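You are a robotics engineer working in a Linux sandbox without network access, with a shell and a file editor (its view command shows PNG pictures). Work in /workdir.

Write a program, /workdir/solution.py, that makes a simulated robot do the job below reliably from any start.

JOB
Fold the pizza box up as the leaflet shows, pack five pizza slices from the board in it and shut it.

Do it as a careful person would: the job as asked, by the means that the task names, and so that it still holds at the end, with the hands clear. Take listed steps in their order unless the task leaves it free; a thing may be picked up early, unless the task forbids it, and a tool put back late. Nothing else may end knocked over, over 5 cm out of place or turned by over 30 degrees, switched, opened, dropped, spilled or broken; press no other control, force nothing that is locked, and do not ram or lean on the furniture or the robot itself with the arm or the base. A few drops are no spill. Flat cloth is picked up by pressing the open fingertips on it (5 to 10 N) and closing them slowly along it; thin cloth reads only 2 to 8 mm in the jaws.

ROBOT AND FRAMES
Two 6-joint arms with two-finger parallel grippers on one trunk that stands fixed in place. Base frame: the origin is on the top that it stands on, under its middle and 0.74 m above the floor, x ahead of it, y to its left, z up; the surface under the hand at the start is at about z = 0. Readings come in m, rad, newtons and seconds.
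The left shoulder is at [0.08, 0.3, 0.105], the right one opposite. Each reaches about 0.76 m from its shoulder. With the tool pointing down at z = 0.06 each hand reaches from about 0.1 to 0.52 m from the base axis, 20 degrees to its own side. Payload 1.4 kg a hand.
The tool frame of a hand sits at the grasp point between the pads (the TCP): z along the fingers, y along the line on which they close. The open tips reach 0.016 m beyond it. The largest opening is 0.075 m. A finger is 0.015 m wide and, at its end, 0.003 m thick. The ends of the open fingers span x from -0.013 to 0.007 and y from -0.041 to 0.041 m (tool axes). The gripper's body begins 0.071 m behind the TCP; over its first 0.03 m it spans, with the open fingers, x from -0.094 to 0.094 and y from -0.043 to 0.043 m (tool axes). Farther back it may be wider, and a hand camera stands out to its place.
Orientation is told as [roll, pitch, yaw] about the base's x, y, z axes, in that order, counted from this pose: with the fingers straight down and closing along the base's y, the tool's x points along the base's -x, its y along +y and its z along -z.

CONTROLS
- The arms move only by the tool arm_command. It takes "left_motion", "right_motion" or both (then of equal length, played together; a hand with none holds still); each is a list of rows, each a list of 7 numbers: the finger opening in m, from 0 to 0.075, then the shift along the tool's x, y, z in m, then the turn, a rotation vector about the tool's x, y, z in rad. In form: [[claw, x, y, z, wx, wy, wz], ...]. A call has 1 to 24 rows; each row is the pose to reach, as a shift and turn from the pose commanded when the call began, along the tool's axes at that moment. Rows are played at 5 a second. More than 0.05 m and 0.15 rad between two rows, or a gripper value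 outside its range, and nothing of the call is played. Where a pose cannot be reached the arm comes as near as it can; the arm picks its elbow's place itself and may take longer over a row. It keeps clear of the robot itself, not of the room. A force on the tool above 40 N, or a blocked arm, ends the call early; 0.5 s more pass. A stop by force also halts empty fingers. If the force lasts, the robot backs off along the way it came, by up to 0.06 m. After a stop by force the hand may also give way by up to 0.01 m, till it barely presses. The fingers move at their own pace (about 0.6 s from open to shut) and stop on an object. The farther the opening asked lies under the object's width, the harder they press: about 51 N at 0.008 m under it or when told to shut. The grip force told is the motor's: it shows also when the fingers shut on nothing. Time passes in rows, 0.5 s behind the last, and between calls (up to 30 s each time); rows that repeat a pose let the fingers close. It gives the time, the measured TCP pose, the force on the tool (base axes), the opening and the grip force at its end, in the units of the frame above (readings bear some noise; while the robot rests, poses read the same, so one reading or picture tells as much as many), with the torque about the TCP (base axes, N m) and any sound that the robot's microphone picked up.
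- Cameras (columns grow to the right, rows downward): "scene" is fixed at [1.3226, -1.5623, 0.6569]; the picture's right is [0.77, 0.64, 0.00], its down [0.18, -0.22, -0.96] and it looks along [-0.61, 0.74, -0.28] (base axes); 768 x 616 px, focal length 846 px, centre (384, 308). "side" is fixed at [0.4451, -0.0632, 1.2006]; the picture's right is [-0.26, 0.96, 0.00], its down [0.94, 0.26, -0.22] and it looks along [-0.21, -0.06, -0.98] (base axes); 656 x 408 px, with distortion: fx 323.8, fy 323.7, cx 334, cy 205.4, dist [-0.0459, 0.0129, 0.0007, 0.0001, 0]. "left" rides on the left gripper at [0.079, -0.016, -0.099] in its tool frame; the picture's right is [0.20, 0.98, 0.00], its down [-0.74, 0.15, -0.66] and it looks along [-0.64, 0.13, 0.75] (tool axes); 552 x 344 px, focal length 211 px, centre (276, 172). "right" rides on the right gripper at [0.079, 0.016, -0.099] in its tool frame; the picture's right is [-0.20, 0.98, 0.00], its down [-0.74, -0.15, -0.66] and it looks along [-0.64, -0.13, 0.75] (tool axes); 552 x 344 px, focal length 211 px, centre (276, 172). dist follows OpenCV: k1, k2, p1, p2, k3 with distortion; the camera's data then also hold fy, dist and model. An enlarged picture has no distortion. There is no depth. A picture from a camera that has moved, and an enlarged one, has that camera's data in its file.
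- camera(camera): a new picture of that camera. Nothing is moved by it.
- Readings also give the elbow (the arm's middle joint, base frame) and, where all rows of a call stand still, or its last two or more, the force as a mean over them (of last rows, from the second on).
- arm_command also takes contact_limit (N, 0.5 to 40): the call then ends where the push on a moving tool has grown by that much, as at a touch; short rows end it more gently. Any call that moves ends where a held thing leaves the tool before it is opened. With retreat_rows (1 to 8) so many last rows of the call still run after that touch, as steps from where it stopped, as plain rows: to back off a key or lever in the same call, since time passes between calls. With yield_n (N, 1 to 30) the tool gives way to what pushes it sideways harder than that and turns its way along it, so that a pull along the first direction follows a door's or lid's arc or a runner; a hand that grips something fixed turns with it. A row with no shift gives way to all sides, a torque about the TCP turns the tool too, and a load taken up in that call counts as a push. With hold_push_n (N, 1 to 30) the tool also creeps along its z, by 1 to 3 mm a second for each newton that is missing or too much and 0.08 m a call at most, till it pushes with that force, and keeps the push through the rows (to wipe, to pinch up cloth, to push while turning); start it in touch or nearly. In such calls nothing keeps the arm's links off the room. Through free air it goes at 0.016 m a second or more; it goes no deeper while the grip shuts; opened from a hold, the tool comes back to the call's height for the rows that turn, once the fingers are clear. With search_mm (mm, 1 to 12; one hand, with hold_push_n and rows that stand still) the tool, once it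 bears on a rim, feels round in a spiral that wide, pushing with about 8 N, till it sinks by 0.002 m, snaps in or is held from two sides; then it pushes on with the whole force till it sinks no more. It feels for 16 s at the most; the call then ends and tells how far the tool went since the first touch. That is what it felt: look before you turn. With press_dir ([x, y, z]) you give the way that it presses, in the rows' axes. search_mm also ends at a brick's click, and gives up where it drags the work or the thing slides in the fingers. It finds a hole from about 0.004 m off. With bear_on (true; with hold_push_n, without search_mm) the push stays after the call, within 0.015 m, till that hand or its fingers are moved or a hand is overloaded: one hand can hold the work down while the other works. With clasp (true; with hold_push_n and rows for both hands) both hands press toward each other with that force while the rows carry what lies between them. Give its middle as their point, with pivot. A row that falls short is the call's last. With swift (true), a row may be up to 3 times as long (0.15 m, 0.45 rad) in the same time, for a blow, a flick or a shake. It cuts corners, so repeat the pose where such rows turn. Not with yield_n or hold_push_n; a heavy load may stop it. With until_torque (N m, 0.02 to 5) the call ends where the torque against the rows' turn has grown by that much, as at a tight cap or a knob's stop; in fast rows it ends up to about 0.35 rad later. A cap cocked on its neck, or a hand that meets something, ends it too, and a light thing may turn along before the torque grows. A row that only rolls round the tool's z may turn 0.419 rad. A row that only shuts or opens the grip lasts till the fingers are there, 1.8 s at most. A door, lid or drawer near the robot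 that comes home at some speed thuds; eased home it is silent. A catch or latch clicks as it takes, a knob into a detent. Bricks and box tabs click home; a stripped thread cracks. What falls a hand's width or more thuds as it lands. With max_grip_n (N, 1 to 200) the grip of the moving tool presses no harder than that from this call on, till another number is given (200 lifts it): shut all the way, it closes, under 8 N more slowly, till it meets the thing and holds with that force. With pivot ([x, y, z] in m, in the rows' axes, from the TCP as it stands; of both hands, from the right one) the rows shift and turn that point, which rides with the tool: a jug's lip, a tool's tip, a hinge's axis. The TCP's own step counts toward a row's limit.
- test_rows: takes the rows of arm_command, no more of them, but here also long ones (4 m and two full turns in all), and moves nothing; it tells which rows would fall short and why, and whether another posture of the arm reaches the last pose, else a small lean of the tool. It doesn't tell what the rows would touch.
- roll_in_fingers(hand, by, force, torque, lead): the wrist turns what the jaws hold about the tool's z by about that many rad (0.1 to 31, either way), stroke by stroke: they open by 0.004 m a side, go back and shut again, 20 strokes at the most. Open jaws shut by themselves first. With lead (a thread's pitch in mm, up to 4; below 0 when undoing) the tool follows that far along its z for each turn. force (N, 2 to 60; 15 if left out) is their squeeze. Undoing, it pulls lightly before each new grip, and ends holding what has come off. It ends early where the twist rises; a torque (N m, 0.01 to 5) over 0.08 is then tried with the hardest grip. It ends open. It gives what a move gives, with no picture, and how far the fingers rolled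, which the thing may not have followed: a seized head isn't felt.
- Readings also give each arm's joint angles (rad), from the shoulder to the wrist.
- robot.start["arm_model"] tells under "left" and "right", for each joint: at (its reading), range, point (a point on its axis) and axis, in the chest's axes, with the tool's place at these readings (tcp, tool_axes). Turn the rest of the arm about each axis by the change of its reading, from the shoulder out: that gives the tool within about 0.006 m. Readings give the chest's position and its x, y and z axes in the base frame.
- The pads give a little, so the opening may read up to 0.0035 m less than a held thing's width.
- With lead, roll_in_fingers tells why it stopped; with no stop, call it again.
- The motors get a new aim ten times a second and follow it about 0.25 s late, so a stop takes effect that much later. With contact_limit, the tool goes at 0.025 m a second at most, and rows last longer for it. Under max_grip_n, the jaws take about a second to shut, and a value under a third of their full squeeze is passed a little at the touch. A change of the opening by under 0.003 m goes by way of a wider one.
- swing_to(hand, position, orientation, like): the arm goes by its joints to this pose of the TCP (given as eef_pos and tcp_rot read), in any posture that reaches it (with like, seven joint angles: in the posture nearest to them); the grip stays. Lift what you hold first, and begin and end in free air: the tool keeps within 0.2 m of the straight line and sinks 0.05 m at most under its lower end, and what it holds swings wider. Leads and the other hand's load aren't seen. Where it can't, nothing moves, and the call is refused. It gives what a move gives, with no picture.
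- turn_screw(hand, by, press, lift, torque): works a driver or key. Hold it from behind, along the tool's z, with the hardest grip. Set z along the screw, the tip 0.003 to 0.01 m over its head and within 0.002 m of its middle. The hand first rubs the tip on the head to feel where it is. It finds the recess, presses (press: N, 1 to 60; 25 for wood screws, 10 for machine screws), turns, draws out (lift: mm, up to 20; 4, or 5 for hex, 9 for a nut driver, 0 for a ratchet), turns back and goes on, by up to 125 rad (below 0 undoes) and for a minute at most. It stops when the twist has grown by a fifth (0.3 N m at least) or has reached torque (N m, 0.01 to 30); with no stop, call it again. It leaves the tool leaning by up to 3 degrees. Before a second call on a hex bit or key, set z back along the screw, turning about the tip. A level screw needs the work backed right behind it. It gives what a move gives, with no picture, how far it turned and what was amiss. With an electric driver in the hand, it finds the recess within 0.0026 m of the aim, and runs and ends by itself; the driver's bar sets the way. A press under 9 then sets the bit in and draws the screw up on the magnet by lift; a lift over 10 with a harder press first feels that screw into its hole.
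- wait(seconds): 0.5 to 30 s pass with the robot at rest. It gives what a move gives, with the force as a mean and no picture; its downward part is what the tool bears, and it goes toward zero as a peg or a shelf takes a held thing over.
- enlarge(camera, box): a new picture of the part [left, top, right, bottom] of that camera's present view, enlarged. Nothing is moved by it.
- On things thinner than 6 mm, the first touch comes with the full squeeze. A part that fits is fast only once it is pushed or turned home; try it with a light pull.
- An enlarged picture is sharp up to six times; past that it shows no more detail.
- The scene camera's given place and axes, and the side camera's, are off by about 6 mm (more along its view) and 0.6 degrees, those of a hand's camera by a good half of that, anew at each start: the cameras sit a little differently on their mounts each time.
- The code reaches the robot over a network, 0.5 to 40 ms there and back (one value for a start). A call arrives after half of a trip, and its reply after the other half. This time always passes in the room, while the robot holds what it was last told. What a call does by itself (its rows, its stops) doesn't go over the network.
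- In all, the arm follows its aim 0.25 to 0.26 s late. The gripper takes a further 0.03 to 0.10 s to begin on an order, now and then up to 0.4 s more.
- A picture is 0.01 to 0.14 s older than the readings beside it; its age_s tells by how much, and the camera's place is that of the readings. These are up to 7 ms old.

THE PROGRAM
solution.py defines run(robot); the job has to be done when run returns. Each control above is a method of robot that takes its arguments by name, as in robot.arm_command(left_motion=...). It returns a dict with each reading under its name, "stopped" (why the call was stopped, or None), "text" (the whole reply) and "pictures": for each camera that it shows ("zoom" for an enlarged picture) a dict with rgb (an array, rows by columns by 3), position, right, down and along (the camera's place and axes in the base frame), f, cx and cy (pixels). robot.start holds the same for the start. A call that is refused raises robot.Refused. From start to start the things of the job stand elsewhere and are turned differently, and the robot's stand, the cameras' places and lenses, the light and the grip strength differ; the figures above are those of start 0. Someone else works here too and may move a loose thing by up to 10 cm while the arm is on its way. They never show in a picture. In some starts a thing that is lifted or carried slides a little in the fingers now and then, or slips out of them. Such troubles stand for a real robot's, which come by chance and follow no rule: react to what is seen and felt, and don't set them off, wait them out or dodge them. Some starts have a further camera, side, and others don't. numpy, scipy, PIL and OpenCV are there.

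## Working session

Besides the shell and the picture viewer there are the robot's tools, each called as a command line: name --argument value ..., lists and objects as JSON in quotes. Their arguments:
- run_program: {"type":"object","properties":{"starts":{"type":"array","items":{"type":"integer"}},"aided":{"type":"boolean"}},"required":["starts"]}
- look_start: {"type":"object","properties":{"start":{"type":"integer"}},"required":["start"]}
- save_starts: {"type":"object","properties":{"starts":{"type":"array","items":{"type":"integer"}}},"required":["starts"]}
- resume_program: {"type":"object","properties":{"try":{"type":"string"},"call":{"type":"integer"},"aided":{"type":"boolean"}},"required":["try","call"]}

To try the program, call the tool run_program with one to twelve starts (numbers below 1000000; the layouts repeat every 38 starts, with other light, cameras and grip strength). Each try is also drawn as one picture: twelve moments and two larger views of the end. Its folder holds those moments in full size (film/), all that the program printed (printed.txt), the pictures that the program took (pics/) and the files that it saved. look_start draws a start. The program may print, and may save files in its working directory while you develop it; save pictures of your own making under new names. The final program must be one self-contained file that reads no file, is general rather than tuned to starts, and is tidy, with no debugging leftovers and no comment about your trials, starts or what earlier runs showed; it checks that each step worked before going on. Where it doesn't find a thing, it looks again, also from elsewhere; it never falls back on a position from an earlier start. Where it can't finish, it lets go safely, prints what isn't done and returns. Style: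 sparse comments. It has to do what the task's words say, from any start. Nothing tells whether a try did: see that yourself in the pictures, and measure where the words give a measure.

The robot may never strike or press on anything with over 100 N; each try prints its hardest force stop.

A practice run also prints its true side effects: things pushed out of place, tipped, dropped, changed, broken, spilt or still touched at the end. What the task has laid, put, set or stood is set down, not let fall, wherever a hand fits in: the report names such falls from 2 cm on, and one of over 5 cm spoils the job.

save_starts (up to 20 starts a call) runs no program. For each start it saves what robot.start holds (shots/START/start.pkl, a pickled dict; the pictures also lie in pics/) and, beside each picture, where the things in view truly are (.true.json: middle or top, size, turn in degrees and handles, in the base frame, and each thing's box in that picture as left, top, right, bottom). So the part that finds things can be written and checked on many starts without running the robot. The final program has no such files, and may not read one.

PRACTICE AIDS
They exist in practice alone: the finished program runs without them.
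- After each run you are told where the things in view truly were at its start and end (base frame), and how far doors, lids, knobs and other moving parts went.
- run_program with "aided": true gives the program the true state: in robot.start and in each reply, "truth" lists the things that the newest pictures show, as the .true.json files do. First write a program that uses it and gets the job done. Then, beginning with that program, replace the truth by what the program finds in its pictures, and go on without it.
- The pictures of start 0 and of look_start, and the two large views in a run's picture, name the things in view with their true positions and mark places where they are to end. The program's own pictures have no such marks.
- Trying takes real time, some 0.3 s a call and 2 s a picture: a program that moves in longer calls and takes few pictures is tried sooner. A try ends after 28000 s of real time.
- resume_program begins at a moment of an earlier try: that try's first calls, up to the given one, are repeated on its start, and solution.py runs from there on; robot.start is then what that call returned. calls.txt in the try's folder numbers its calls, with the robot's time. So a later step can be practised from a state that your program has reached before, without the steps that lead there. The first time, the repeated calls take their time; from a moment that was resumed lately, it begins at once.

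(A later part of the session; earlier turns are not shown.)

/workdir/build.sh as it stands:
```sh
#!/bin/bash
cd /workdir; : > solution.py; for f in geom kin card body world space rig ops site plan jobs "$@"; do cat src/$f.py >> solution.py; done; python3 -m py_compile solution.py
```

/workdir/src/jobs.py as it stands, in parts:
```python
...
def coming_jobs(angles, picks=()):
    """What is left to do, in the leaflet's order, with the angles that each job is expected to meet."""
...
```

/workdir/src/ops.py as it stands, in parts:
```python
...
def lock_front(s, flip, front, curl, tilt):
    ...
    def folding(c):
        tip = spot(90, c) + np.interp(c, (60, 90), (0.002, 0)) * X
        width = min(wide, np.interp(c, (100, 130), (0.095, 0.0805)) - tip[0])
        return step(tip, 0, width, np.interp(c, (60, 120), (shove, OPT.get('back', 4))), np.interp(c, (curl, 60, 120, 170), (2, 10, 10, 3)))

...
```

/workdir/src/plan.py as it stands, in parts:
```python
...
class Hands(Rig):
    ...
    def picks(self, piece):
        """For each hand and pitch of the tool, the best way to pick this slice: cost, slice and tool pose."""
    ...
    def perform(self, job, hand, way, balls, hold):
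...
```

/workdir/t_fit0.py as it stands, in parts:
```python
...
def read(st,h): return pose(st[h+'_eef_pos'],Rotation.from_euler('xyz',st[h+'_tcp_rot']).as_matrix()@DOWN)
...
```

```bash
cd /workdir && cat src/rig.py src/card.py src/site.py
```

```text
STIFFNESS = vec(200, 220, 220, 12, 11, 10)
OPEN = 0.075


class Snag(Exception):
    """A move that did not go as planned."""


def other(hand):
    return HANDS[1 - HANDS.index(hand)]


def tip_pose(point, R, side=0.0):
    """The tool pose that puts the fingertips' middle (or the spot `side` along the tool's y) at the point."""
    return pose(point - R @ vec(0, side, TIP), R)


class Step:
    """One aim of a hand: true tool pose, opening asked, a force to exert at a point, and the opening expected."""

    def __init__(self, T, jaw, force=(0, 0, 0), at=None, span=None):
        self.T, self.jaw, self.span = T, jaw, jaw if span is None else span
        self.at = apply(T, (0, 0, TIP)) if at is None else at
        self.wrench = np.r_[force, np.cross(self.at - T[:3, 3], force)]

    def placed(self, frame):
        return Step(frame @ self.T, self.jaw, frame[:3, :3] @ self.wrench[:3], apply(frame, self.at), self.span)


class Rig:
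    """Moves the hands in true coordinates, allowing for the arms' errors and softness."""

    def __init__(self, robot):
        self.robot, self.now = robot, robot.start
        self.lenses = {name: View(name, picture, None) for name, picture in robot.start['pictures'].items()}
        self.world = World(robot.start)
        self.command, self.aim, self.synced = {}, {}, {}
        self.carrying = None
        for hand in HANDS:
            self.rebase(hand, min(OPEN, self.now[hand + '_width']))

    def call(self, name, **args):
        reply = getattr(self.robot, name)(**args)
        if 'left_eef_pos' in reply:
            self.now = reply
        return reply

    def tool(self, hand):
        return self.world.tool(hand, self.now)

    def width(self, hand):
        return self.now[hand + '_width']

    def posture(self, hand, T=None):
        return self.world.chain[hand].joints([self.aim[hand].T if T is None else T])[0][0]

    def balls(self, hand):
        return arm_balls(self.world.chain[hand], self.posture(hand), self.width(hand))

    def rebase(self, hand, jaw):
        self.command[hand], self.aim[hand], self.synced[hand] = read_pose(self.now, hand), Step(self.tool(hand), jaw), False

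    def motor_poses(self, hand, steps):
        chain = self.world.chain[hand]
        out = []
        for step, q in zip(steps, self.world.motor_joints(hand, [s.T for s in steps])):
            if step.wrench.any():
                q = q + chain.jacobian(q).T @ step.wrench / STIFFNESS
            out.append(chain.forward(np.clip(q, chain.range[:, 0] + 0.03, chain.range[:, 1] - 0.03)))
        return out

    def between(self, hand, steps, pace, twist):
        """Fills in rows between the steps, so that none is longer than pace (m) and twist (rad)."""
        out, a = [], self.aim[hand]
        for b in steps:
            jaw = a.jaw if abs(b.jaw - a.jaw) < 0.0032 and b.jaw > 0 else b.jaw
            d, angle = gap(a.T, b.T)
            n = max(1, math.ceil(max(d / pace, angle / twist, np.abs(b.wrench - a.wrench)[:3].max() / 5) - 0.01))
            for s in np.arange(1, n + 1) / n:
                out.append(Step(blend(a.T, b.T, s), jaw))
                out[-1].wrench = a.wrench + s * (b.wrench - a.wrench)
            a = out[-1]
        return out

    def move(self, hand, *steps, pace=0.03, twist=0.145, rest=0, **options):
        rows = self.between(hand, steps, pace, twist)
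        rows += rows[-1:] * rest
        todo = list(zip(self.motor_poses(hand, rows), rows))
        while todo:
            part, last = [], self.command[hand]
            while todo and len(part) < 24:
                T, row = todo[0]
                d, angle = gap(last, T)
                n = math.ceil(max(d / 0.049, angle / 0.149))
                last = blend(last, T, 1 / n) if n > 1 else todo.pop(0)[0]
                part.append((last, row))
            shifts = [inv(self.command[hand]) @ T for T, _ in part]
            motion = [[float(np.clip(row.jaw, 0, OPEN)), *D[:3, 3].tolist(), *rotvec(D[:3, :3]).tolist()]
                      for D, (_, row) in zip(shifts, part)]
            reply = self.call('arm_command', **{hand + '_motion': motion}, **options)
            self.command[hand], self.aim[hand] = part[-1]
            slip = re.search(r'row (\d+).*held thing left', reply['stopped'] or '')
            if slip and self.carrying != hand:
                todo = part[int(slip[1]):] + todo
                self.command = {h: read_pose(self.now, h) for h in HANDS}
            elif reply['stopped'] or any('out of reach' in key for key in reply):
                for h in HANDS if reply['stopped'] else [hand]:
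                    self.rebase(h, self.aim[h].jaw)
                raise Snag(reply['stopped'] or 'out of reach')

    def swing(self, hand, T):
        M = self.motor_poses(hand, [Step(T, 0)])[0]
        like = np.insert(self.posture(hand, M), 2, 0).tolist()
        orientation = Rotation.from_matrix(M[:3, :3] @ DOWN).as_euler('xyz').tolist()
        try:
            reply = self.call('swing_to', hand=hand, position=M[:3, 3].tolist(), orientation=orientation, like=like)
        except self.robot.Refused:
            return
        if reply['stopped']:
            self.rebase(hand, self.aim[hand].jaw)
            raise Snag(reply['stopped'])
        self.command[hand], self.aim[hand], self.synced[hand] = M, Step(T, self.aim[hand].jaw), True

    def feel(self, hand, step, spot, height, stay=0):
        """Touches down with this spot of the tool on something of known height. Gives the error that remains."""
        self.move(hand, Step(shifted(step.T, 0.006 * Z), step.jaw), rest=1)
        free = self.now[hand + '_force'][2]
        for dz in np.arange(0, -0.022, -0.003):
            self.move(hand, Step(shifted(step.T, dz * Z), step.jaw, -7 * Z), pace=0.004, rest=1)
            push = self.now[hand + '_force'][2] - free
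            if push > 3.5:
                break
        else:
            raise Snag('nothing under the finger')
        height -= 0.00015 * push
        self.world.felt(hand, self.now, spot, height, 0.0007)
        here = self.tool(hand)
        self.aim[hand] = Step(here, step.jaw, -7 * Z)
        for force in (10, 14, 18, 22):
            if self.now[hand + '_force'][2] - free < stay:
                self.move(hand, Step(here, step.jaw, -force * Z), rest=1)
        return apply(here, spot)[2] - height

    def view(self, camera, around=None, half=0.3):
        if around is None:
            return View(camera, self.call('camera', camera=camera)['pictures'][camera], self.now)
        whole = self.lenses[camera]
        centre, depth = whole.project(self.world.eye(whole), np.asarray(around, float))
        size = np.minimum(whole.size, whole.size / whole.size[0] * 2 * half * whole.f / depth)
        corner = np.clip(centre - size / 2, 0, whole.size - size)
        box = [int(a) for a in (*corner, *(corner + size))]
        return View(camera, self.call('enlarge', camera=camera, box=box)['pictures']['zoom'], self.now)


# The blank in its own frame, in mm: x runs from the lid to the front wall, y across, z up.
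THICK = 0.003


def _mirror(half):
    return half + [(x, -y) for x, y in reversed(half)]


def _panels():
    rows = [
        ('base', None, (0, 0), Z, _mirror([(-79, 126.5), (79, 126.5)])),
        ('front', 'base', (79, 0), -Y, _mirror([(79, 127.9), (128.1, 127.9)])),
        ('rim', 'front', (128.1, 0), -Y, _mirror([(128.1, 123.7), (134.8, 123.7)])),
        ('inner', 'rim', (134.8, 0), -Y, _mirror([(134.8, 123.7), (181.8, 120.5), (181.8, 87.3), (184.9, 85.3),
                                                  (184.9, 54.7), (181.8, 52.7)])),
        ('back', 'base', (-79, 0), Y, _mirror([(-128.2, 126.7), (-79, 126.7)])),
        ('lid', 'back', (-128.2, 0), Y, _mirror([(-276.2, 122.5), (-128.2, 122.5)])),
        ('flap', 'lid', (-276.2, 0), Y, _mirror([(-317.5, 104.5), (-276.2, 116.5)])),
    ]
    for s, t in ((1, '+'), (-1, '-')):
        for name, parent, (x, y), axis, outline in [
            ('side', 'base', (0, 126.5), s * X, [(-76.4, 126.5), (-76.4, 175.7), (76.4, 175.7), (76.4, 126.5)]),
            ('ear', 'side' + t, (75.8, 0), -Y, [(75.8, 130.6), (75.8, 173.9), (115.4, 173.9), (135.5, 163.9), (135.5, 130.6)]),
            ('heel', 'side' + t, (-75.8, 0), Y, [(-132.2, 130.6), (-132.2, 163.9), (-112.4, 173.9), (-75.8, 173.9), (-75.8, 130.6)]),
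            ('wing', 'lid', (0, 122.2), s * X, [(-269.5, 122.2), (-260, 163.3), (-180, 163.3), (-162.3, 154.6), (-145.8, 141.7),
                                                (-136, 130.5), (-134.3, 122.2)]),
        ]:
            rows.append((name + t, parent, (x, s * y), axis, [(a, s * b) for a, b in outline][::s]))
    return {name: dict(parent=parent, point=vec(x / 1000, y / 1000, THICK / 2), axis=axis, outline=np.array(outline) / 1000)
            for name, parent, (x, y), axis, outline in rows}


PANELS = _panels()
NAMES = list(PANELS)
FOLDS = NAMES[1:]
SLOTS = [np.array([(70, 51.8 * s), (74.8, 51.8 * s), (74.8, 88.6 * s), (70, 88.6 * s)])[::s] / 1000 for s in (1, -1)]


def panel_frames(folds):
    """Where each panel's flat coordinates lie in the box frame, for these fold angles (rad)."""
    out = {'base': np.eye(4)}
    for name in FOLDS:
        p = PANELS[name]
        out[name] = out[p['parent']] @ about(p['point'], p['axis'], folds.get(name, 0.0))
    return out


def inside(outline, xy):
    a, b = outline, np.roll(outline, -1, 0)
    x, y = xy[:, :1], xy[:, 1:2]
    rise = np.where(b[:, 1] == a[:, 1], 1e-12, b[:, 1] - a[:, 1])
    cross = ((a[:, 1] > y) != (b[:, 1] > y)) & (x < a[:, 0] + (y - a[:, 1]) * (b[:, 0] - a[:, 0]) / rise)
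    return cross.sum(1) % 2 == 1


def _edge_marks(step=0.005):
    """Points along all cuts and creases: panel, place, outward normal, and the fold that a crease belongs to."""
    marks = []
    for i, (name, p) in enumerate(PANELS.items()):
        others = [n for n in FOLDS if n == name or PANELS[n]['parent'] == name]
        for outline in [p['outline']] + (SLOTS if name == 'base' else []):
            for a, b in zip(outline, np.roll(outline, -1, 0)):
                length = np.linalg.norm(b - a)
                normal = vec(a[1] - b[1], b[0] - a[0]) / length
                n = round(length / step)
                for k in range(n):
                    m = a + (b - a) * (k + 0.5) / n
                    fold = -1
                    for o in others:
                        q = PANELS[o]
                        near = abs(np.cross(q['axis'], vec(*m, 0) - q['point'])[2]) < 0.001
                        partner = PANELS[q['parent'] if o == name else o]['outline']
                        if near and inside(partner, (m + 0.0015 * normal)[None])[0]:
                            fold = FOLDS.index(o)
                    marks.append((i, *m, *normal, fold))
    marks = np.array(marks)
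    return marks[:, 0].astype(int), marks[:, 1:3], marks[:, 3:5], marks[:, 5].astype(int)


MARK_PANEL, MARK_XY, MARK_NORMAL, MARK_FOLD = _edge_marks()


BOARD = vec(0.1175, 0.15, 0.012)
FEET = [(flat_pose(0.06, y, 0), vec(0.042, 0.102, 0.05)) for y in (0.3, -0.3)] + [(np.eye(4), vec(0.055, 0.055, 0.07))]
SLICE = vec(0.021, 0.0525, 0.02)


def outside(frame, half, xy):
    """The distance of points from a rectangle on the table; below zero inside it."""
    d = np.abs((xy[..., :2] - frame[:2, 3]) @ frame[:2, :2]) - half[:2]
    return np.linalg.norm(np.maximum(d, 0), axis=-1) + np.minimum(d.max(-1), 0)


class Site:
    """The table and what stands on it besides the box."""

    def __init__(self, table, half, board, slices):
        self.table, self.half, self.board, self.slices = table, half, board, slices

    def slabs(self):
        return [(self.board, BOARD * (-1, -1, 0), BOARD)] + [(T, SLICE * (-1, -1, 0), SLICE) for T in self.slices] + [
            (foot, half * (-1, -1, 0), half) for foot, half in FEET[:2]]

    def support(self, xy):
        return -outside(self.table, self.half, xy)

    def room(self, xy, height):
        """The free distance around points of the card that are at this height."""
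        free = outside(self.board, BOARD, xy) if height < 0.05 else np.ones(len(xy))
        behind = xy[:, 0] - 0.08 + np.maximum(0, 0.42 - np.abs(xy[:, 1]))
        free = np.minimum(free, behind)
        if height > 0.0045:
            for foot, half in FEET:
                free = np.minimum(free, outside(foot, half, xy))
        return free
```

```bash
cd /workdir && cat src/dev.py src/dbg.py; cat fake.py
```

```text
import pickle, time
T0 = time.time()
LOG = open('log.txt', 'w')
np.set_printoptions(suppress=True, precision=1, linewidth=200)
SHORT = {'front wall': 'front', 'wall top': 'rim', 'inner wall': 'inner', 'back wall': 'back', 'lid': 'lid', 'lid flap': 'flap',
         'left side': 'side-', 'right side': 'side+', 'left front ear': 'ear-', 'right front ear': 'ear+',
         'left back ear': 'heel-', 'right back ear': 'heel+', 'left lid wing': 'wing-', 'right lid wing': 'wing+'}
TRUTH = dict(folds={}, seen=set(), box=None, slices=[], board=None)
RECORD = []


def log(*a):
    print(*a, file=LOG, flush=True)


def note(reply):
    if not reply.get('truth'):
        return
    TRUTH['seen'] = set()
    TRUTH['slices'] = []
    for t in reply['truth']:
        n = t['name'].replace('pizza box ', '')
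        if n in SHORT:
            TRUTH['folds'][SHORT[n]] = t['now']; TRUTH['seen'].add(SHORT[n])
        elif n == 'pizza box':
            TRUTH['box'] = t
        elif n == 'pizza slice':
            TRUTH['slices'].append(t)
        elif n == 'board':
            TRUTH['board'] = t


_call = Rig.call


COUNT = [0]
SAID = set()


def _logged(self, name, **args):
    r = _call(self, name, **args)
    COUNT[0] += 1
    note(r)
    if 'left_eef_pos' in r:
        RECORD.append(dict(name=name, args=args, reply={k: v for k, v in r.items() if k not in ('pictures', 'text')}))
    if r.get('stopped'):
        log('   stopped:', r['stopped'][:110])
    for line in r['text'].split('\n'):
        if line.strip() and not line.startswith(('time', 'left_', 'right_', 'chest', 'truth', 'left joints allow', 'right joints allow')) and name not in ('camera', 'enlarge') and line[:40] not in SAID:
            log('   TEXT', line[:250])
            if 'short' not in line and 'sound' not in line and 'click' not in line:
                SAID.add(line[:40])
    return r


Rig.call = _logged


def true_box():
    b = TRUTH['box']
    return flat_pose(b['centre'][0], b['centre'][1], rad(b['yaw'] - 90))


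def show(g, h, tag=''):
    b = TRUTH['box']
    T = g.tool(h); B = g.world.box()
    w = g.now[h + '_width']
    tips = [apply(inv(B) @ T, (0, s * w / 2, TIP)) * 1000 for s in (1, -1)]
    e = np.degrees(rotvec(T[:3, :3] @ g.aim[h].T[:3, :3].T))
    ang = ' '.join(f"{k}={v:.0f}" for k, v in sorted(TRUTH['folds'].items()) if abs(v - SHOWN.get(k, 0)) > 1.5)
    SHOWN.update({k: v for k, v in TRUTH['folds'].items() if abs(v - SHOWN.get(k, 0)) > 1.5})
    f = lambda a: ','.join(f'{x:.0f}' for x in a)
    box = f" box={f(vec(*b['centre']) * 1000)} {b['yaw'] - 90:.0f} t{b['tilt']}" if b else ''
    log(f"{tag} {h[0]} tip={f((tips[0] + tips[1]) / 2)} w={w * 1000:.0f} e={f(e)} F={f(g.now[h + '_force'])} g={g.now[h + '_gripper_force']:.0f}" + (box if box != SHOWN.get('box') else '') + ' ' + ang)
    SHOWN['box'] = box


SHOWN = {}


def outward(g, h, p, lean=0, roll=0, side=0):
    d = p[:2] - g.world.chain[h].base
    return turn(Z, math.atan2(d[1], d[0])) @ turn(Y, -rad(lean)) @ turn(X, rad(side)) @ turn(Z, rad(roll)) @ DOWN


def calibrate0(g, h, spots):
    w = g.world
    for p, yaw, lean in spots:
        p = apply(w.box(), p)
        T = tip_pose(p, outward(g, h, p, lean[0], yaw, lean[1]))
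        g.make_room(other(h), arm_balls(w.chain[h], g.posture(h, T), OPEN))
        g.travel(h, Step(T, OPEN)); g.move(h, g.aim[h], rest=1)
        v = g.view(h); s = w.fit([v])
        log('cal', h, round(s, 2), w.x[:3] * [1e3, 1e3, 57.3], w.x[w.part[h]][:3] * 1e3)


def true_site():
    b = TRUTH['board']
    return Site(flat_pose(0.11, -0.2, 0), vec(0.39, 0.65), flat_pose(*b['centre'][:2], rad(b['yaw'])),
                [pose(vec(*t['centre']) - 0.01 * Z, turn(Z, rad(t['yaw']))) for t in TRUTH['slices']])


def true_angles():
    return {n: TRUTH['folds'].get(n, 0.0) for n in FOLDS}


VIEWS = []
_view = Rig.view


def _kept(self, camera, around=None, half=0.3):
    v = _view(self, camera, around, half)
    VIEWS.append(dict(camera=camera, jpg=cv2.imencode('.jpg', v.rgb, [cv2.IMWRITE_JPEG_QUALITY, 96, cv2.IMWRITE_JPEG_SAMPLING_FACTOR, cv2.IMWRITE_JPEG_SAMPLING_FACTOR_444])[1], f=v.f, centre=v.centre, told=v.told, call=COUNT[0], job=getattr(self, 'job_name', None),
                      reply={k: a for k, a in self.now.items() if k not in ('pictures', 'text')}, x=self.world.x.copy(), P=self.world.P.copy(),
                      truth=pickle.loads(pickle.dumps(TRUTH))))
    return v


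Rig.view = _kept


def dump(g):
    pickle.dump(_plain(dict(views=VIEWS, record=RECORD, start=dict(g.robot.start))), open('rec.pkl', 'wb'))
    log(f'real {time.time() - T0:.0f} sim {g.now["time"]:.0f} cpu {time.process_time():.0f}')


def variant(tag, options):
    import os
    for i in range(99):
        try:
            os.close(os.open(f'/tmp/variant_{tag}_{i}', os.O_CREAT | os.O_EXCL))
            break
        except FileExistsError:
            pass
    OPT.update(options[i % len(options)])
    log('variant', i, OPT, os.getcwd())


def true_look(g, h):
    w = g.world
    g.move(h, g.aim[h])
    view = g.view(h)
    g.view('scene', w.box()[:3, 3] + 0.03 * Z, 0.3)
    if OPT.get('rich'):
        g.view(other(h))
    b = true_box()
    if np.linalg.norm(b[:2, 3] + (0.003, 0.004) - w.x[:2]) > 0.012 or abs(wrap(yaw_of(b) - w.x[2])) > 0.07:
        w.put_box(shifted(b, vec(0.003, 0.004, 0)))
    for i, p in enumerate(g.site.slices):
        for t in TRUTH['slices']:
            if 0.003 < np.linalg.norm(t['centre'][:2] - p[:2, 3]) < 0.05:
                g.site.slices[i] = pose(vec(*t['centre']) - 0.01 * Z, turn(Z, rad(t['yaw'])))
    w.loosen(0.008, 0.04)
    for k, v in true_angles().items():
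        w.assume(w.index(k), rad(v), 0.04 if abs(v) > 1 else 0)
    share = w.fit([view])
    b = TRUTH['box']
    log('   fit', round(share, 2), 'err', (w.x[:2] - b['centre'][:2]) * 1e3, round(deg(wrap(w.x[2] - rad(b['yaw'] - 90))), 1))


_play = Hands.play


def _shown(self, hand, move, box):
    _play(self, hand, move, box)
    show(self, hand, ' ')
    if SNAP and self.job_name[0] in SNAP:
        self.view('scene', box[:3, 3] + 0.04 * Z, 0.25)


Hands.play = _shown
_take = Hands.take_hold


def _taken(self, hand, *a):
    _take(self, hand, *a)
    show(self, hand, '  hold')


Hands.take_hold = _taken
SNAP = set()
SKIP = set()
TRIED = []


def work(g, until=None, most=40):
    h, snags = 'right', 0
    for _ in range(most):
        jobs = [j for j in coming_jobs(true_angles(), [] if OPT.get('empty') else [g.picks(p) for p in g.site.slices]) if j.name not in SKIP]
        if not jobs or jobs[0].name == until or (jobs[0].rank > 3 and true_angles()['inner'] + true_angles()['rim'] < 160):
            return
        t = time.process_time()
        ready = ready_jobs(jobs)
        choice = g.choose(ready)
        try:
            if choice:
                job, h = choice[:2]
                g.job_name = job.name
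                TRIED.append(job.name)
                if TRIED.count(job.name) >= {'lock': 2, 'press': 2, 'shut': 2, 'raise': 2, 'over': 2}.get(job.name[0], 4):
                    SKIP.add(job.name)
                log(f'# {job.name} {h} cost {choice[2].cost:.1f} call {COUNT[0]} t={g.now["time"]:.0f} cpu {time.process_time() - t:.1f}')
                g.perform(*choice)
                if job.name == ('raise', 'lid'):
                    TRUTH['folds'].update(back=deg(g.world.fold('back')), lid=0)
                if job.picks:
                    g.view('side', g.world.box()[:3, 3], 0.25)
                    B = true_box()
                    log('   slices', [(*(apply(inv(B), t['centre']) * 1e3).round().tolist(), round(t['yaw'] - TRUTH['box']['yaw']) % 180) for t in TRUTH['slices']
                                      if np.linalg.norm(apply(inv(B), t['centre'])) < 0.16])
            else:
                h = g.relocate(jobs, ready)
                log(f'# drag {h}', g.world.x[:3] * [1e3, 1e3, 57.3], f'cpu {time.process_time() - t:.1f}')
        except Snag as e:
            log('SNAG', e)
            snags += 1
            if 'no place' in str(e):
                SKIP.add(ready[0].name)
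            if snags > 7:
                return
            g.view('scene', g.world.box()[:3, 3] + 0.03 * Z, 0.25)
            for k in HANDS:
                T = g.tool(k)
                if T[2, 3] < 0.09:
                    jaw = min(OPEN, g.width(k) + 0.02)
                    g.rebase(k, jaw)
                    try:
                        g.move(k, Step(T, jaw), Step(T, jaw), Step(shifted(T, -0.04 * T[:3, 2] + 0.03 * Z), jaw))
                    except Snag as e:
                        log('SNAG2', e)
            g.holding = g.carrying = None
        true_look(g, h)


def checkpoint(g, tag, extra=None):
    robot, g.robot = g.robot, None
    g.here = None
    g.now = dict(g.now)
    pickle.dump(_plain((g, dict(robot.start), TRUTH, COUNT[0], extra)), open(f'ck_{tag}.pkl', 'wb'))
    g.robot = robot
    log(f'== checkpoint {tag} at call {COUNT[0]} real {time.time() - T0:.0f}')


def _plain(o):
    if isinstance(o, dict):
        return {k: _plain(v) for k, v in o.items()}
    if isinstance(o, (list, tuple)):
        return (list if isinstance(o, list) else tuple)(_plain(v) for v in o)
    if type(o).__name__ in globals() and hasattr(o, '__dict__') and isinstance(globals()[type(o).__name__], type):
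        return {'__class__': type(o).__name__, **_plain(o.__dict__)}
    return o


def _built(o):
    if isinstance(o, dict):
        d = {k: _built(v) for k, v in o.items() if k != '__class__'}
        if '__class__' in o:
            x = object.__new__(globals()[o['__class__']])
            x.__dict__.update(d)
            return x
        return d
    if isinstance(o, (list, tuple)):
        return type(o)(_built(v) for v in o)
    return o


def restore(robot, path):
    g, start, truth, COUNT[0], extra = _built(pickle.load(open('/workdir/runs/' + path, 'rb')))
    TRUTH.update(truth)
    g.robot = robot
    g.world.chain = {h: Chain(start, h) for h in HANDS}
    return g if extra is None else (g, extra)




class Resumed:
    def __init__(self, robot, start):
        self.robot, self.start = robot, start

    def __getattr__(self, name):
        return getattr(self.robot, name)


def resumed(robot, run, call):
    r = pickle.load(open(f'/workdir/runs/{run}/rec.pkl', 'rb'))
    v = [v for v in r['views'] if v['call'] <= call][-1]
    note(r['start'])
    g = Hands(Resumed(robot, r['start']))
    TRUTH.update(v['truth'])
    g.world.x, g.world.P = v['x'], v['P']
    COUNT[0] = call
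    g.call('wait', seconds=0.5)
    g.view('scene')
    g.site = true_site()
    for h in HANDS:
        g.rebase(h, min(OPEN, g.width(h)))
        g.swing(h, shifted(g.tool(h), 0.04 * Z))
    log('resumed', {k: round(a) for k, a in true_angles().items()}, TRUTH['box'])
    return g




def draw(w, view, name):
    im = view.rgb.copy()
    if view.hidden is not None:
        im[..., 1] = np.where(view.hidden > 0, np.minimum(255, im[..., 1].astype(int) + 25), im[..., 1])
    m = w.marks(view)
    for p, c in zip(m['uv'], m['cut']):
        cv2.circle(im, (int(round(p[0] * 4)), int(round(p[1] * 4))), 4, (0, 0, 255) if c else (255, 0, 0), -1, shift=2)
    cv2.imwrite(name, im[..., ::-1])
"""Kinematic stand-in for the robot, to test the planning."""
import pickle, sys, json, glob, time
for f in 'geom kin card body world space rig ops site plan jobs dev'.split():
    exec(open(f'/workdir/src/{f}.py').read())
LOG = sys.stdout
TABLES = {}
def things(n):
    T = {}; sl = {}
    for f in glob.glob(f'/workdir/shots/{n}/pics/*.true.json'):
        for t in json.load(open(f))['things']:
            T[t['name']] = t
            if t['name'] == 'pizza slice': sl[tuple(t['centre'])] = t
    return T, list(sl.values())
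class Fake:
    class Refused(Exception): pass
    def __init__(self, n):
        self.start = pickle.load(open(f'/workdir/shots/{n}/start.pkl', 'rb'))
        self.chain = {h: Chain(self.start, h) for h in HANDS}
        self.T = {h: read_pose(self.start, h) for h in HANDS}
        self.w = {h: 0.075 for h in HANDS}
        self.t = 0
    def reply(self):
        r = dict(stopped=None, text='', time=self.t)
        for h in HANDS:
            r[h + '_eef_pos'] = self.T[h][:3, 3]; r[h + '_tcp_rot'] = Rotation.from_matrix(self.T[h][:3, :3] @ DOWN).as_euler('xyz')
            r[h + '_joint angles'] = np.insert(self.chain[h].joints([self.T[h]])[0][0], 2, 0)
            r[h + '_width'] = self.w[h]; r[h + '_force'] = np.zeros(3); r[h + '_gripper_force'] = 0
        return r
    def arm_command(self, **a):
        for h in HANDS:
            if h + '_motion' in a:
                row = a[h + '_motion'][-1]
                self.T[h] = self.T[h] @ pose(row[1:4], turn(row[4:], 1.0)); self.w[h] = row[0]
                self.t += 0.5 + 0.2 * len(a[h + '_motion'])
        return self.reply()
    def swing_to(self, hand, position, orientation, like):
        self.T[hand] = pose(position, Rotation.from_euler('xyz', orientation).as_matrix() @ DOWN)
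        return self.reply()
def feel(self, hand, step, spot, height, stay=0):
    self.move(hand, step); return 0.0
Rig.feel = feel
Hands.play = _play
def go(n, table=None):
    T, sl = things(n)
    g = Hands(Fake(n)); w = g.world
    TRUTH.update(box=T['pizza box'], board=T['board'], slices=sl)
    g.site = true_site()
    if table: g.site.table, g.site.half = table
    w.put_box(true_box())
    a = dict.fromkeys(FOLDS, 0.0)
    for _ in range(60):
        jobs = coming_jobs(a)
        if not jobs: break
        t = time.process_time()
        ready = ready_jobs(jobs)
        choice = g.choose(ready)
        if choice:
            job, h = choice[:2]
            g.perform(*choice)
            k = jobs.index(job)
            a.update(job.after)
            for name, v in a.items(): w.assume(w.index(name), rad(v), 0)
            print(f'{job.name} {h} cost {choice[2].cost:.1f} t={g.now["time"]:.0f} cpu {time.process_time() - t:.1f}')
        else:
            h = g.relocate(jobs, ready)
            print(f'# drag {h}', w.x[:3] * [1e3, 1e3, 57.3], f'cpu {time.process_time() - t:.1f}')
if __name__ == '__main__':
    go(int(sys.argv[1]))
```

```bash
cd /workdir && python3 - <<'E'
import re
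s=open('src/ops.py').read()
s=s.replace("width = min(wide, np.interp(c, (100, 130), (0.095, 0.0805)) - tip[0])","width = min(wide, np.interp(c, (80, 100, 130), (0.14, 0.1, 0.0805)) - tip[0])")
open('src/ops.py','w').write(s)
s=open('fake.py').read()
s=s.replace("self.w[h] = row[0]","self.w[h] = max(row[0], 0.042 if a.get('max_grip_n') == 16 else 0.003)")
s=s.replace("jobs = coming_jobs(a)","jobs = coming_jobs(a, [g.picks(p) for p in g.site.slices])")
s=s.replace("            g.perform(*choice)\n","            g.job_name = job.name\n            g.perform(*choice)\n")
s=s.replace("Hands.play = _play","Hands.play = _play\nHands.take_hold = _take")
open('fake.py','w').write(s)
E
time timeout 560 python3 fake.py 1 2>&1 | tail -50
```

```text
('pry', 'side+') right cost 0.0 t=12 cpu 1.3
('pry', 'side-') right cost 0.0 t=24 cpu 1.9
('press', 'side+') right cost 0.4 t=36 cpu 1.7
('press', 'side-') right cost 0.4 t=47 cpu 1.7
('turn', 'heel+') left cost 0.2 t=70 cpu 7.1
('finish', 'heel+') left cost 0.2 t=89 cpu 6.6
('turn', 'ear-') right cost 0.8 t=107 cpu 5.0
('finish', 'ear-') right cost 0.8 t=120 cpu 3.3
# drag right [ 278. -153.  101.] cpu 21.3
('turn', 'heel-') right cost 0.2 t=152 cpu 9.1
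('finish', 'heel-') right cost 0.2 t=166 cpu 4.6
('turn', 'ear+') right cost 0.2 t=186 cpu 6.1
('finish', 'ear+') right cost 0.2 t=201 cpu 3.4
('pry', 'inner') right cost 0.0 t=215 cpu 4.5
('raise', 'front') left cost 0.0 t=229 cpu 6.6
('lock', 'front') left cost 0.2 t=261 cpu 6.1
('pry', 'wing-') right cost 0.0 t=278 cpu 2.6
('pry', 'flap') right cost 0.0 t=297 cpu 5.4
('press', 'wing-') right cost 0.3 t=310 cpu 2.5
('press', 'flap') right cost 0.3 t=322 cpu 2.4
# drag right [378. -93.  61.] cpu 7.2
# drag left [418. -73.  41.] cpu 6.5
('pry', 'wing+') right cost 0.0 t=360 cpu 3.5
('press', 'wing+') right cost 0.3 t=370 cpu 0.2
# drag left [398. -73.  71.] cpu 9.5
# drag right [378. -73. 121.] cpu 7.6
('raise', 'lid') right cost 0.8 t=413 cpu 5.8
('pack0', 'slice') left cost 0.4 t=433 cpu 5.0
('pack1', 'slice') left cost 0.7 t=449 cpu 2.1
('pack2', 'slice') left cost 0.8 t=464 cpu 3.4
('pack3', 'slice') right cost 0.0 t=486 cpu 2.8
('pack4', 'slice') left cost 0.7 t=505 cpu 4.0
('shut', 'lid') right cost 0.9 t=538 cpu 17.6
real	3m5.673s
user	3m5.399s
sys	0m0.432s
```

```bash
cd /workdir && ./build.sh dbg dev e18
```

```text
(no output)
```

run_program --starts '[1,39,77,115]' --aided true

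```text
start 1: the program ran to its end; ended at 617 s after 323 calls; force stops 0; side effects: none; picture: runs/037_start1/film.png
truly, at the start (base frame, m): pizza box middle [0.298, -0.133, 0.002], turned 91.0 degrees; pizza slice middle [0.358, 0.288, 0.022], turned 102.0 degrees; pizza box inside top [0.297, -0.133, 0.003], turned 91.0 degrees; pizza slice middle [0.39, 0.138, 0.022], turned 103.0 degrees; pizza slice middle [0.227, 0.217, 0.022], turned 104.0 degrees; pizza slice middle [0.241, 0.136, 0.022], turned 97.0 degrees; pizza slice middle [0.377, 0.214, 0.022], turned 99.0 degrees; pizza box left front ear middle [0.405, -0.283, 0.002], turned to -0.0 degrees (shut 90.0, open 0.0); pizza box left side middle [0.3, -0.284, 0.002], turned to 0.0 degrees (shut 90.0, open 0.0); board middle [0.303, 0.199, 0.006], turned 101.0 degrees; pizza box front wall middle [0.402, -0.132, 0.002], turned to -0.0 degrees (shut 90.0, open 0.0); pizza box wall top middle [0.43, -0.132, 0.002], turned to -0.0 degrees (shut 90.0, open 0.0); pizza box inner wall middle [0.457, -0.132, 0.002], turned to -0.0 degrees (shut 90.0, open 0.0); pizza box left back ear middle [0.197, -0.285, 0.002], turned to 0.0 degrees (shut 90.0, open 0.0); pizza box back wall middle [0.195, -0.134, 0.002], turned to -0.0 degrees (shut 90.0, open 0.0); pizza box right front ear middle [0.402, 0.019, 0.002], turned to -0.0 degrees (shut 90.0, open 0.0)
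truly, at the end (base frame, m): pizza box middle [0.265, -0.193, 0.002], turned -168.0 degrees; pizza slice middle [0.358, 0.288, 0.022], turned 102.0 degrees; pizza box inside top [0.265, -0.195, 0.003], turned -168.0 degrees; pizza slice middle [0.39, 0.138, 0.022], turned 103.0 degrees; pizza slice middle [0.227, 0.217, 0.022], turned 104.0 degrees; pizza slice middle [0.241, 0.136, 0.022], turned 97.0 degrees; pizza slice middle [0.377, 0.214, 0.022], turned 99.0 degrees; pizza box left back ear middle [0.386, -0.249, 0.032], turned to 79.7 degrees (shut 90.0, open 0.0); pizza box left front ear middle [0.35, -0.089, 0.032], turned to 74.1 degrees (shut 90.0, open 0.0); pizza box wall top middle [0.241, -0.084, 0.041], turned to 49.5 degrees (shut 90.0, open 0.0); pizza box front wall middle [0.245, -0.099, 0.02], turned to 47.2 degrees (shut 90.0, open 0.0); pizza box left side middle [0.395, -0.165, 0.025], turned to 75.4 degrees (shut 90.0, open 0.0); pizza box inner wall middle [0.245, -0.101, 0.061], turned to 39.4 degrees (shut 90.0, open 0.0); pizza box back wall middle [0.287, -0.295, 0.002], turned to 0.0 degrees (shut 90.0, open 0.0); pizza box left lid wing middle [0.446, -0.364, 0.002], turned to 0.9 degrees (shut 90.0, open 0.0); pizza box lid middle [0.307, -0.391, 0.002], turned to -0.1 degrees (shut 90.0, open 0.0)
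truly, parts that move: pizza box left front ear turns from 90 (shut) to 0 (open) degrees: -0 at the start, -2.7 to 124.5 on the way, 74.1 at the end; pizza box left side turns from 90 (shut) to 0 (open) degrees: 0 at the start, 0 to 135.8 on the way, 75.4 at the end; pizza box front wall turns from 90 (shut) to 0 (open) degrees: -0 at the start, -0.6 to 94.6 on the way, 47.2 at the end; pizza box wall top turns from 90 (shut) to 0 (open) degrees: -0 at the start, -0.3 to 93 on the way, 49.5 at the end; pizza box inner wall turns from 90 (shut) to 0 (open) degrees: -0 at the start, -0.6 to 76.8 on the way, 39.4 at the end; pizza box left back ear turns from 90 (shut) to 0 (open) degrees: 0 at the start, -2.7 to 149.3 on the way, 79.7 at the end; pizza box back wall turns from 90 (shut) to 0 (open) degrees: -0 at the start, -1 to 2.2 on the way, 0 at the end; pizza box right front ear turns from 90 (shut) to 0 (open) degrees: -0 at the start, -4.3 to 143.7 on the way, 77.4 at the end

start 39: the program ran to its end; ended at 598 s after 315 calls; force stops 0; side effects: none; picture: runs/037_start39/film.png
truly, at the start (base frame, m): pizza box middle [0.298, -0.133, 0.002], turned 91.0 degrees; pizza slice middle [0.358, 0.288, 0.022], turned 102.0 degrees; pizza box inside top [0.297, -0.133, 0.003], turned 91.0 degrees; pizza slice middle [0.39, 0.138, 0.022], turned 103.0 degrees; pizza slice middle [0.227, 0.217, 0.022], turned 104.0 degrees; pizza slice middle [0.241, 0.136, 0.022], turned 97.0 degrees; pizza slice middle [0.377, 0.214, 0.022], turned 99.0 degrees; pizza box left front ear middle [0.405, -0.283, 0.002], turned to -0.0 degrees (shut 90.0, open 0.0); pizza box left side middle [0.3, -0.284, 0.002], turned to 0.0 degrees (shut 90.0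, open 0.0); board middle [0.303, 0.199, 0.006], turned 101.0 degrees; pizza box front wall middle [0.402, -0.132, 0.002], turned to -0.0 degrees (shut 90.0, open 0.0); pizza box wall top middle [0.43, -0.132, 0.002], turned to -0.0 degrees (shut 90.0, open 0.0); pizza box inner wall middle [0.457, -0.132, 0.002], turned to -0.0 degrees (shut 90.0, open 0.0); pizza box left back ear middle [0.197, -0.285, 0.002], turned to 0.0 degrees (shut 90.0, open 0.0); pizza box back wall middle [0.195, -0.134, 0.002], turned to -0.0 degrees (shut 90.0, open 0.0); pizza box right front ear middle [0.402, 0.019, 0.002], turned to -0.0 degrees (shut 90.0, open 0.0)
truly, at the end (base frame, m): pizza box middle [0.265, -0.199, 0.002], turned -175.0 degrees; pizza slice middle [0.358, 0.288, 0.022], turned 102.0 degrees; pizza box inside top [0.265, -0.201, 0.003], turned -175.0 degrees; pizza slice middle [0.39, 0.138, 0.022], turned 103.0 degrees; pizza slice middle [0.227, 0.217, 0.022], turned 104.0 degrees; pizza slice middle [0.241, 0.136, 0.022], turned 97.0 degrees; pizza slice middle [0.377, 0.214, 0.022], turned 99.0 degrees; pizza box left back ear middle [0.379, -0.271, 0.032], turned to 76.3 degrees (shut 90.0, open 0.0); pizza box wall top middle [0.255, -0.089, 0.042], turned to 53.5 degrees (shut 90.0, open 0.0); pizza box front wall middle [0.256, -0.104, 0.02], turned to 49.1 degrees (shut 90.0, open 0.0); pizza box left front ear middle [0.362, -0.107, 0.032], turned to 75.6 degrees (shut 90.0, open 0.0); pizza box inner wall middle [0.257, -0.108, 0.061], turned to 36.7 degrees (shut 90.0, open 0.0); pizza box left side middle [0.397, -0.187, 0.025], turned to 76.2 degrees (shut 90.0, open 0.0); pizza box back wall middle [0.275, -0.303, 0.002], turned to 0.0 degrees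 (shut 90.0, open 0.0); pizza box left lid wing middle [0.424, -0.391, 0.002], turned to 1.2 degrees (shut 90.0, open 0.0); pizza box lid middle [0.284, -0.401, 0.002], turned to -0.0 degrees (shut 90.0, open 0.0)
truly, parts that move: pizza box left front ear turns from 90 (shut) to 0 (open) degrees: -0 at the start, -0.3 to 124.7 on the way, 75.6 at the end; pizza box left side turns from 90 (shut) to 0 (open) degrees: 0 at the start, 0 to 133.9 on the way, 76.2 at the end; pizza box front wall turns from 90 (shut) to 0 (open) degrees: -0 at the start, -0.1 to 90.6 on the way, 49.1 at the end; pizza box wall top turns from 90 (shut) to 0 (open) degrees: -0 at the start, -0.3 to 97 on the way, 53.5 at the end; pizza box inner wall turns from 90 (shut) to 0 (open) degrees: -0 at the start, -1.5 to 72.1 on the way, 36.7 at the end; pizza box left back ear turns from 90 (shut) to 0 (open) degrees: 0 at the start, -0.6 to 144.5 on the way, 76.3 at the end; pizza box back wall turns from 90 (shut) to 0 (open) degrees: -0 at the start, -0.3 to 1.3 on the way, 0 at the end; pizza box right front ear turns from 90 (shut) to 0 (open) degrees: -0 at the start, -2.8 to 143.7 on the way, 76.8 at the end

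start 77: the program ran to its end; ended at 573 s after 303 calls; force stops 0; side effects: pizza box inner is still touched; pizza box left side is still touched; pizza box left back ear is still touched; picture: runs/037_start77/film.png
truly, at the start (base frame, m): pizza box middle [0.298, -0.133, 0.002], turned 91.0 degrees; pizza slice middle [0.358, 0.288, 0.022], turned 102.0 degrees; pizza box inside top [0.297, -0.133, 0.003], turned 91.0 degrees; pizza slice middle [0.39, 0.138, 0.022], turned 103.0 degrees; pizza slice middle [0.227, 0.217, 0.022], turned 104.0 degrees; pizza slice middle [0.241, 0.136, 0.022], turned 97.0 degrees; pizza slice middle [0.377, 0.214, 0.022], turned 99.0 degrees; pizza box left front ear middle [0.405, -0.283, 0.002], turned to -0.0 degrees (shut 90.0, open 0.0); pizza box left side middle [0.3, -0.284, 0.002], turned to 0.0 degrees (shut 90.0, open 0.0); board middle [0.303, 0.199, 0.006], turned 101.0 degrees; pizza box front wall middle [0.402, -0.132, 0.002], turned to -0.0 degrees (shut 90.0, open 0.0); pizza box wall top middle [0.43, -0.132, 0.002], turned to -0.0 degrees (shut 90.0, open 0.0); pizza box inner wall middle [0.457, -0.132, 0.002], turned to -0.0 degrees (shut 90.0, open 0.0); pizza box left back ear middle [0.197, -0.285, 0.002], turned to 0.0 degrees (shut 90.0, open 0.0); pizza box back wall middle [0.195, -0.134, 0.002], turned to -0.0 degrees (shut 90.0, open 0.0); pizza box right front ear middle [0.402, 0.019, 0.002], turned to -0.0 degrees (shut 90.0, open 0.0)
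truly, at the end (base frame, m): pizza box middle [0.276, -0.199, 0.006], turned -170.0 degrees; pizza slice middle [0.358, 0.288, 0.022], turned 102.0 degrees; pizza box inside top [0.277, -0.201, 0.007], turned -170.0 degrees; pizza slice middle [0.39, 0.138, 0.022], turned 103.0 degrees; pizza slice middle [0.227, 0.217, 0.022], turned 104.0 degrees; pizza slice middle [0.241, 0.136, 0.022], turned 97.0 degrees; pizza slice middle [0.377, 0.214, 0.022], turned 99.0 degrees; pizza box inner wall middle [0.26, -0.11, 0.087], turned to 1.1 degrees (shut 90.0, open 0.0); pizza box wall top middle [0.26, -0.107, 0.06], turned to 23.2 degrees (shut 90.0, open 0.0); pizza box left back ear middle [0.389, -0.264, 0.025], turned to 74.8 degrees (shut 90.0, open 0.0); pizza box front wall middle [0.261, -0.114, 0.033], turned to 68.8 degrees (shut 90.0, open 0.0); pizza box left side middle [0.4, -0.178, 0.03], turned to 91.5 degrees (shut 90.0, open 0.0); pizza box left front ear middle [0.358, -0.108, 0.034], turned to 89.0 degrees (shut 90.0, open 0.0); pizza box right front ear middle [0.157, -0.141, 0.043], turned to 81.3 degrees (shut 90.0, open 0.0); pizza box back wall middle [0.295, -0.301, 0.002], turned to 3.1 degrees (shut 90.0, open 0.0); pizza box right side middle [0.144, -0.224, 0.029], turned to 71.0 degrees (shut 90.0, open 0.0)
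truly, parts that move: pizza box left front ear turns from 90 (shut) to 0 (open) degrees: -0 at the start, -3.6 to 124.1 on the way, 89 at the end; pizza box left side turns from 90 (shut) to 0 (open) degrees: 0 at the start, 0 to 136.3 on the way, 91.5 at the end; pizza box front wall turns from 90 (shut) to 0 (open) degrees: -0 at the start, -1.3 to 92.2 on the way, 68.8 at the end; pizza box wall top turns from 90 (shut) to 0 (open) degrees: -0 at the start, -0.3 to 44.3 on the way, 23.2 at the end; pizza box inner wall turns from 90 (shut) to 0 (open) degrees: -0 at the start, -3.2 to 8.1 on the way, 1.1 at the end; pizza box left back ear turns from 90 (shut) to 0 (open) degrees: 0 at the start, -3.6 to 143 on the way, 74.8 at the end; pizza box back wall turns from 90 (shut) to 0 (open) degrees: -0 at the start, -0.6 to 3.2 on the way, 3.1 at the end; pizza box right front ear turns from 90 (shut) to 0 (open) degrees: -0 at the start, -3.8 to 144.1 on the way, 81.3 at the end

start 115: the program ran to its end; ended at 554 s after 308 calls; force stops 0; side effects: pizza box front is still touched; picture: runs/037_start115/film.png
truly, at the start (base frame, m): pizza box middle [0.298, -0.133, 0.002], turned 91.0 degrees; pizza slice middle [0.358, 0.288, 0.022], turned 102.0 degrees; pizza box inside top [0.297, -0.133, 0.003], turned 91.0 degrees; pizza slice middle [0.39, 0.138, 0.022], turned 103.0 degrees; pizza slice middle [0.227, 0.217, 0.022], turned 104.0 degrees; pizza slice middle [0.241, 0.136, 0.022], turned 97.0 degrees; pizza slice middle [0.377, 0.214, 0.022], turned 99.0 degrees; pizza box left front ear middle [0.405, -0.283, 0.002], turned to -0.0 degrees (shut 90.0, open 0.0); pizza box left side middle [0.3, -0.284, 0.002],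 turned to 0.0 degrees (shut 90.0, open 0.0); board middle [0.303, 0.199, 0.006], turned 101.0 degrees; pizza box front wall middle [0.402, -0.132, 0.002], turned to -0.0 degrees (shut 90.0, open 0.0); pizza box wall top middle [0.43, -0.132, 0.002], turned to -0.0 degrees (shut 90.0, open 0.0); pizza box inner wall middle [0.457, -0.132, 0.002], turned to -0.0 degrees (shut 90.0, open 0.0); pizza box left back ear middle [0.197, -0.285, 0.002], turned to 0.0 degrees (shut 90.0, open 0.0); pizza box back wall middle [0.195, -0.134, 0.002], turned to -0.0 degrees (shut 90.0, open 0.0); pizza box right front ear middle [0.402, 0.019, 0.002], turned to -0.0 degrees (shut 90.0, open 0.0)
truly, at the end (base frame, m): pizza box middle [0.278, -0.198, 0.002], turned -159.0 degrees; pizza slice middle [0.358, 0.288, 0.022], turned 102.0 degrees; pizza box inside top [0.279, -0.2, 0.004], turned -159.0 degrees; pizza slice middle [0.39, 0.138, 0.022], turned 103.0 degrees; pizza slice middle [0.227, 0.217, 0.022], turned 104.0 degrees; pizza slice middle [0.241, 0.136, 0.022], turned 97.0 degrees; pizza slice middle [0.377, 0.214, 0.022], turned 99.0 degrees; pizza box wall top middle [0.23, -0.077, 0.004], turned to 47.8 degrees (shut 90.0, open 0.0); pizza box front wall middle [0.24, -0.101, 0.001], turned to 0.5 degrees (shut 90.0, open 0.0); pizza box inner wall middle [0.223, -0.059, 0.024], turned to -1.3 degrees (shut 90.0, open 0.0); pizza box left back ear middle [0.405, -0.234, 0.033], turned to 79.6 degrees (shut 90.0, open 0.0); pizza box left side middle [0.401, -0.15, 0.026], turned to 77.3 degrees (shut 90.0, open 0.0); pizza box left front ear middle [0.344, -0.077, 0.031], turned to 64.5 degrees (shut 90.0, open 0.0); pizza box right front ear middle [0.146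, -0.154, 0.031], turned to 64.2 degrees (shut 90.0, open 0.0); pizza box back wall middle [0.316, -0.295, 0.003], turned to -0.9 degrees (shut 90.0, open 0.0); pizza box left lid wing middle [0.484, -0.338, 0.002], turned to 0.4 degrees (shut 90.0, open 0.0)
truly, parts that move: pizza box left front ear turns from 90 (shut) to 0 (open) degrees: -0 at the start, -1.9 to 124.6 on the way, 64.5 at the end; pizza box left side turns from 90 (shut) to 0 (open) degrees: 0 at the start, 0 to 135.3 on the way, 77.3 at the end; pizza box front wall turns from 90 (shut) to 0 (open) degrees: -0 at the start, -3.6 to 19.9 on the way, 0.5 at the end; pizza box wall top turns from 90 (shut) to 0 (open) degrees: -0 at the start, -0.3 to 92.9 on the way, 47.8 at the end; pizza box inner wall turns from 90 (shut) to 0 (open) degrees: -0 at the start, -1.6 to 11.8 on the way, -1.3 at the end; pizza box left back ear turns from 90 (shut) to 0 (open) degrees: 0 at the start, -1.9 to 143.8 on the way, 79.6 at the end; pizza box back wall turns from 90 (shut) to 0 (open) degrees: -0 at the start, -0.9 to 1.1 on the way, -0.9 at the end; pizza box right front ear turns from 90 (shut) to 0 (open) degrees: -0 at the start, -4.1 to 124 on the way, 64.2 at the end
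```

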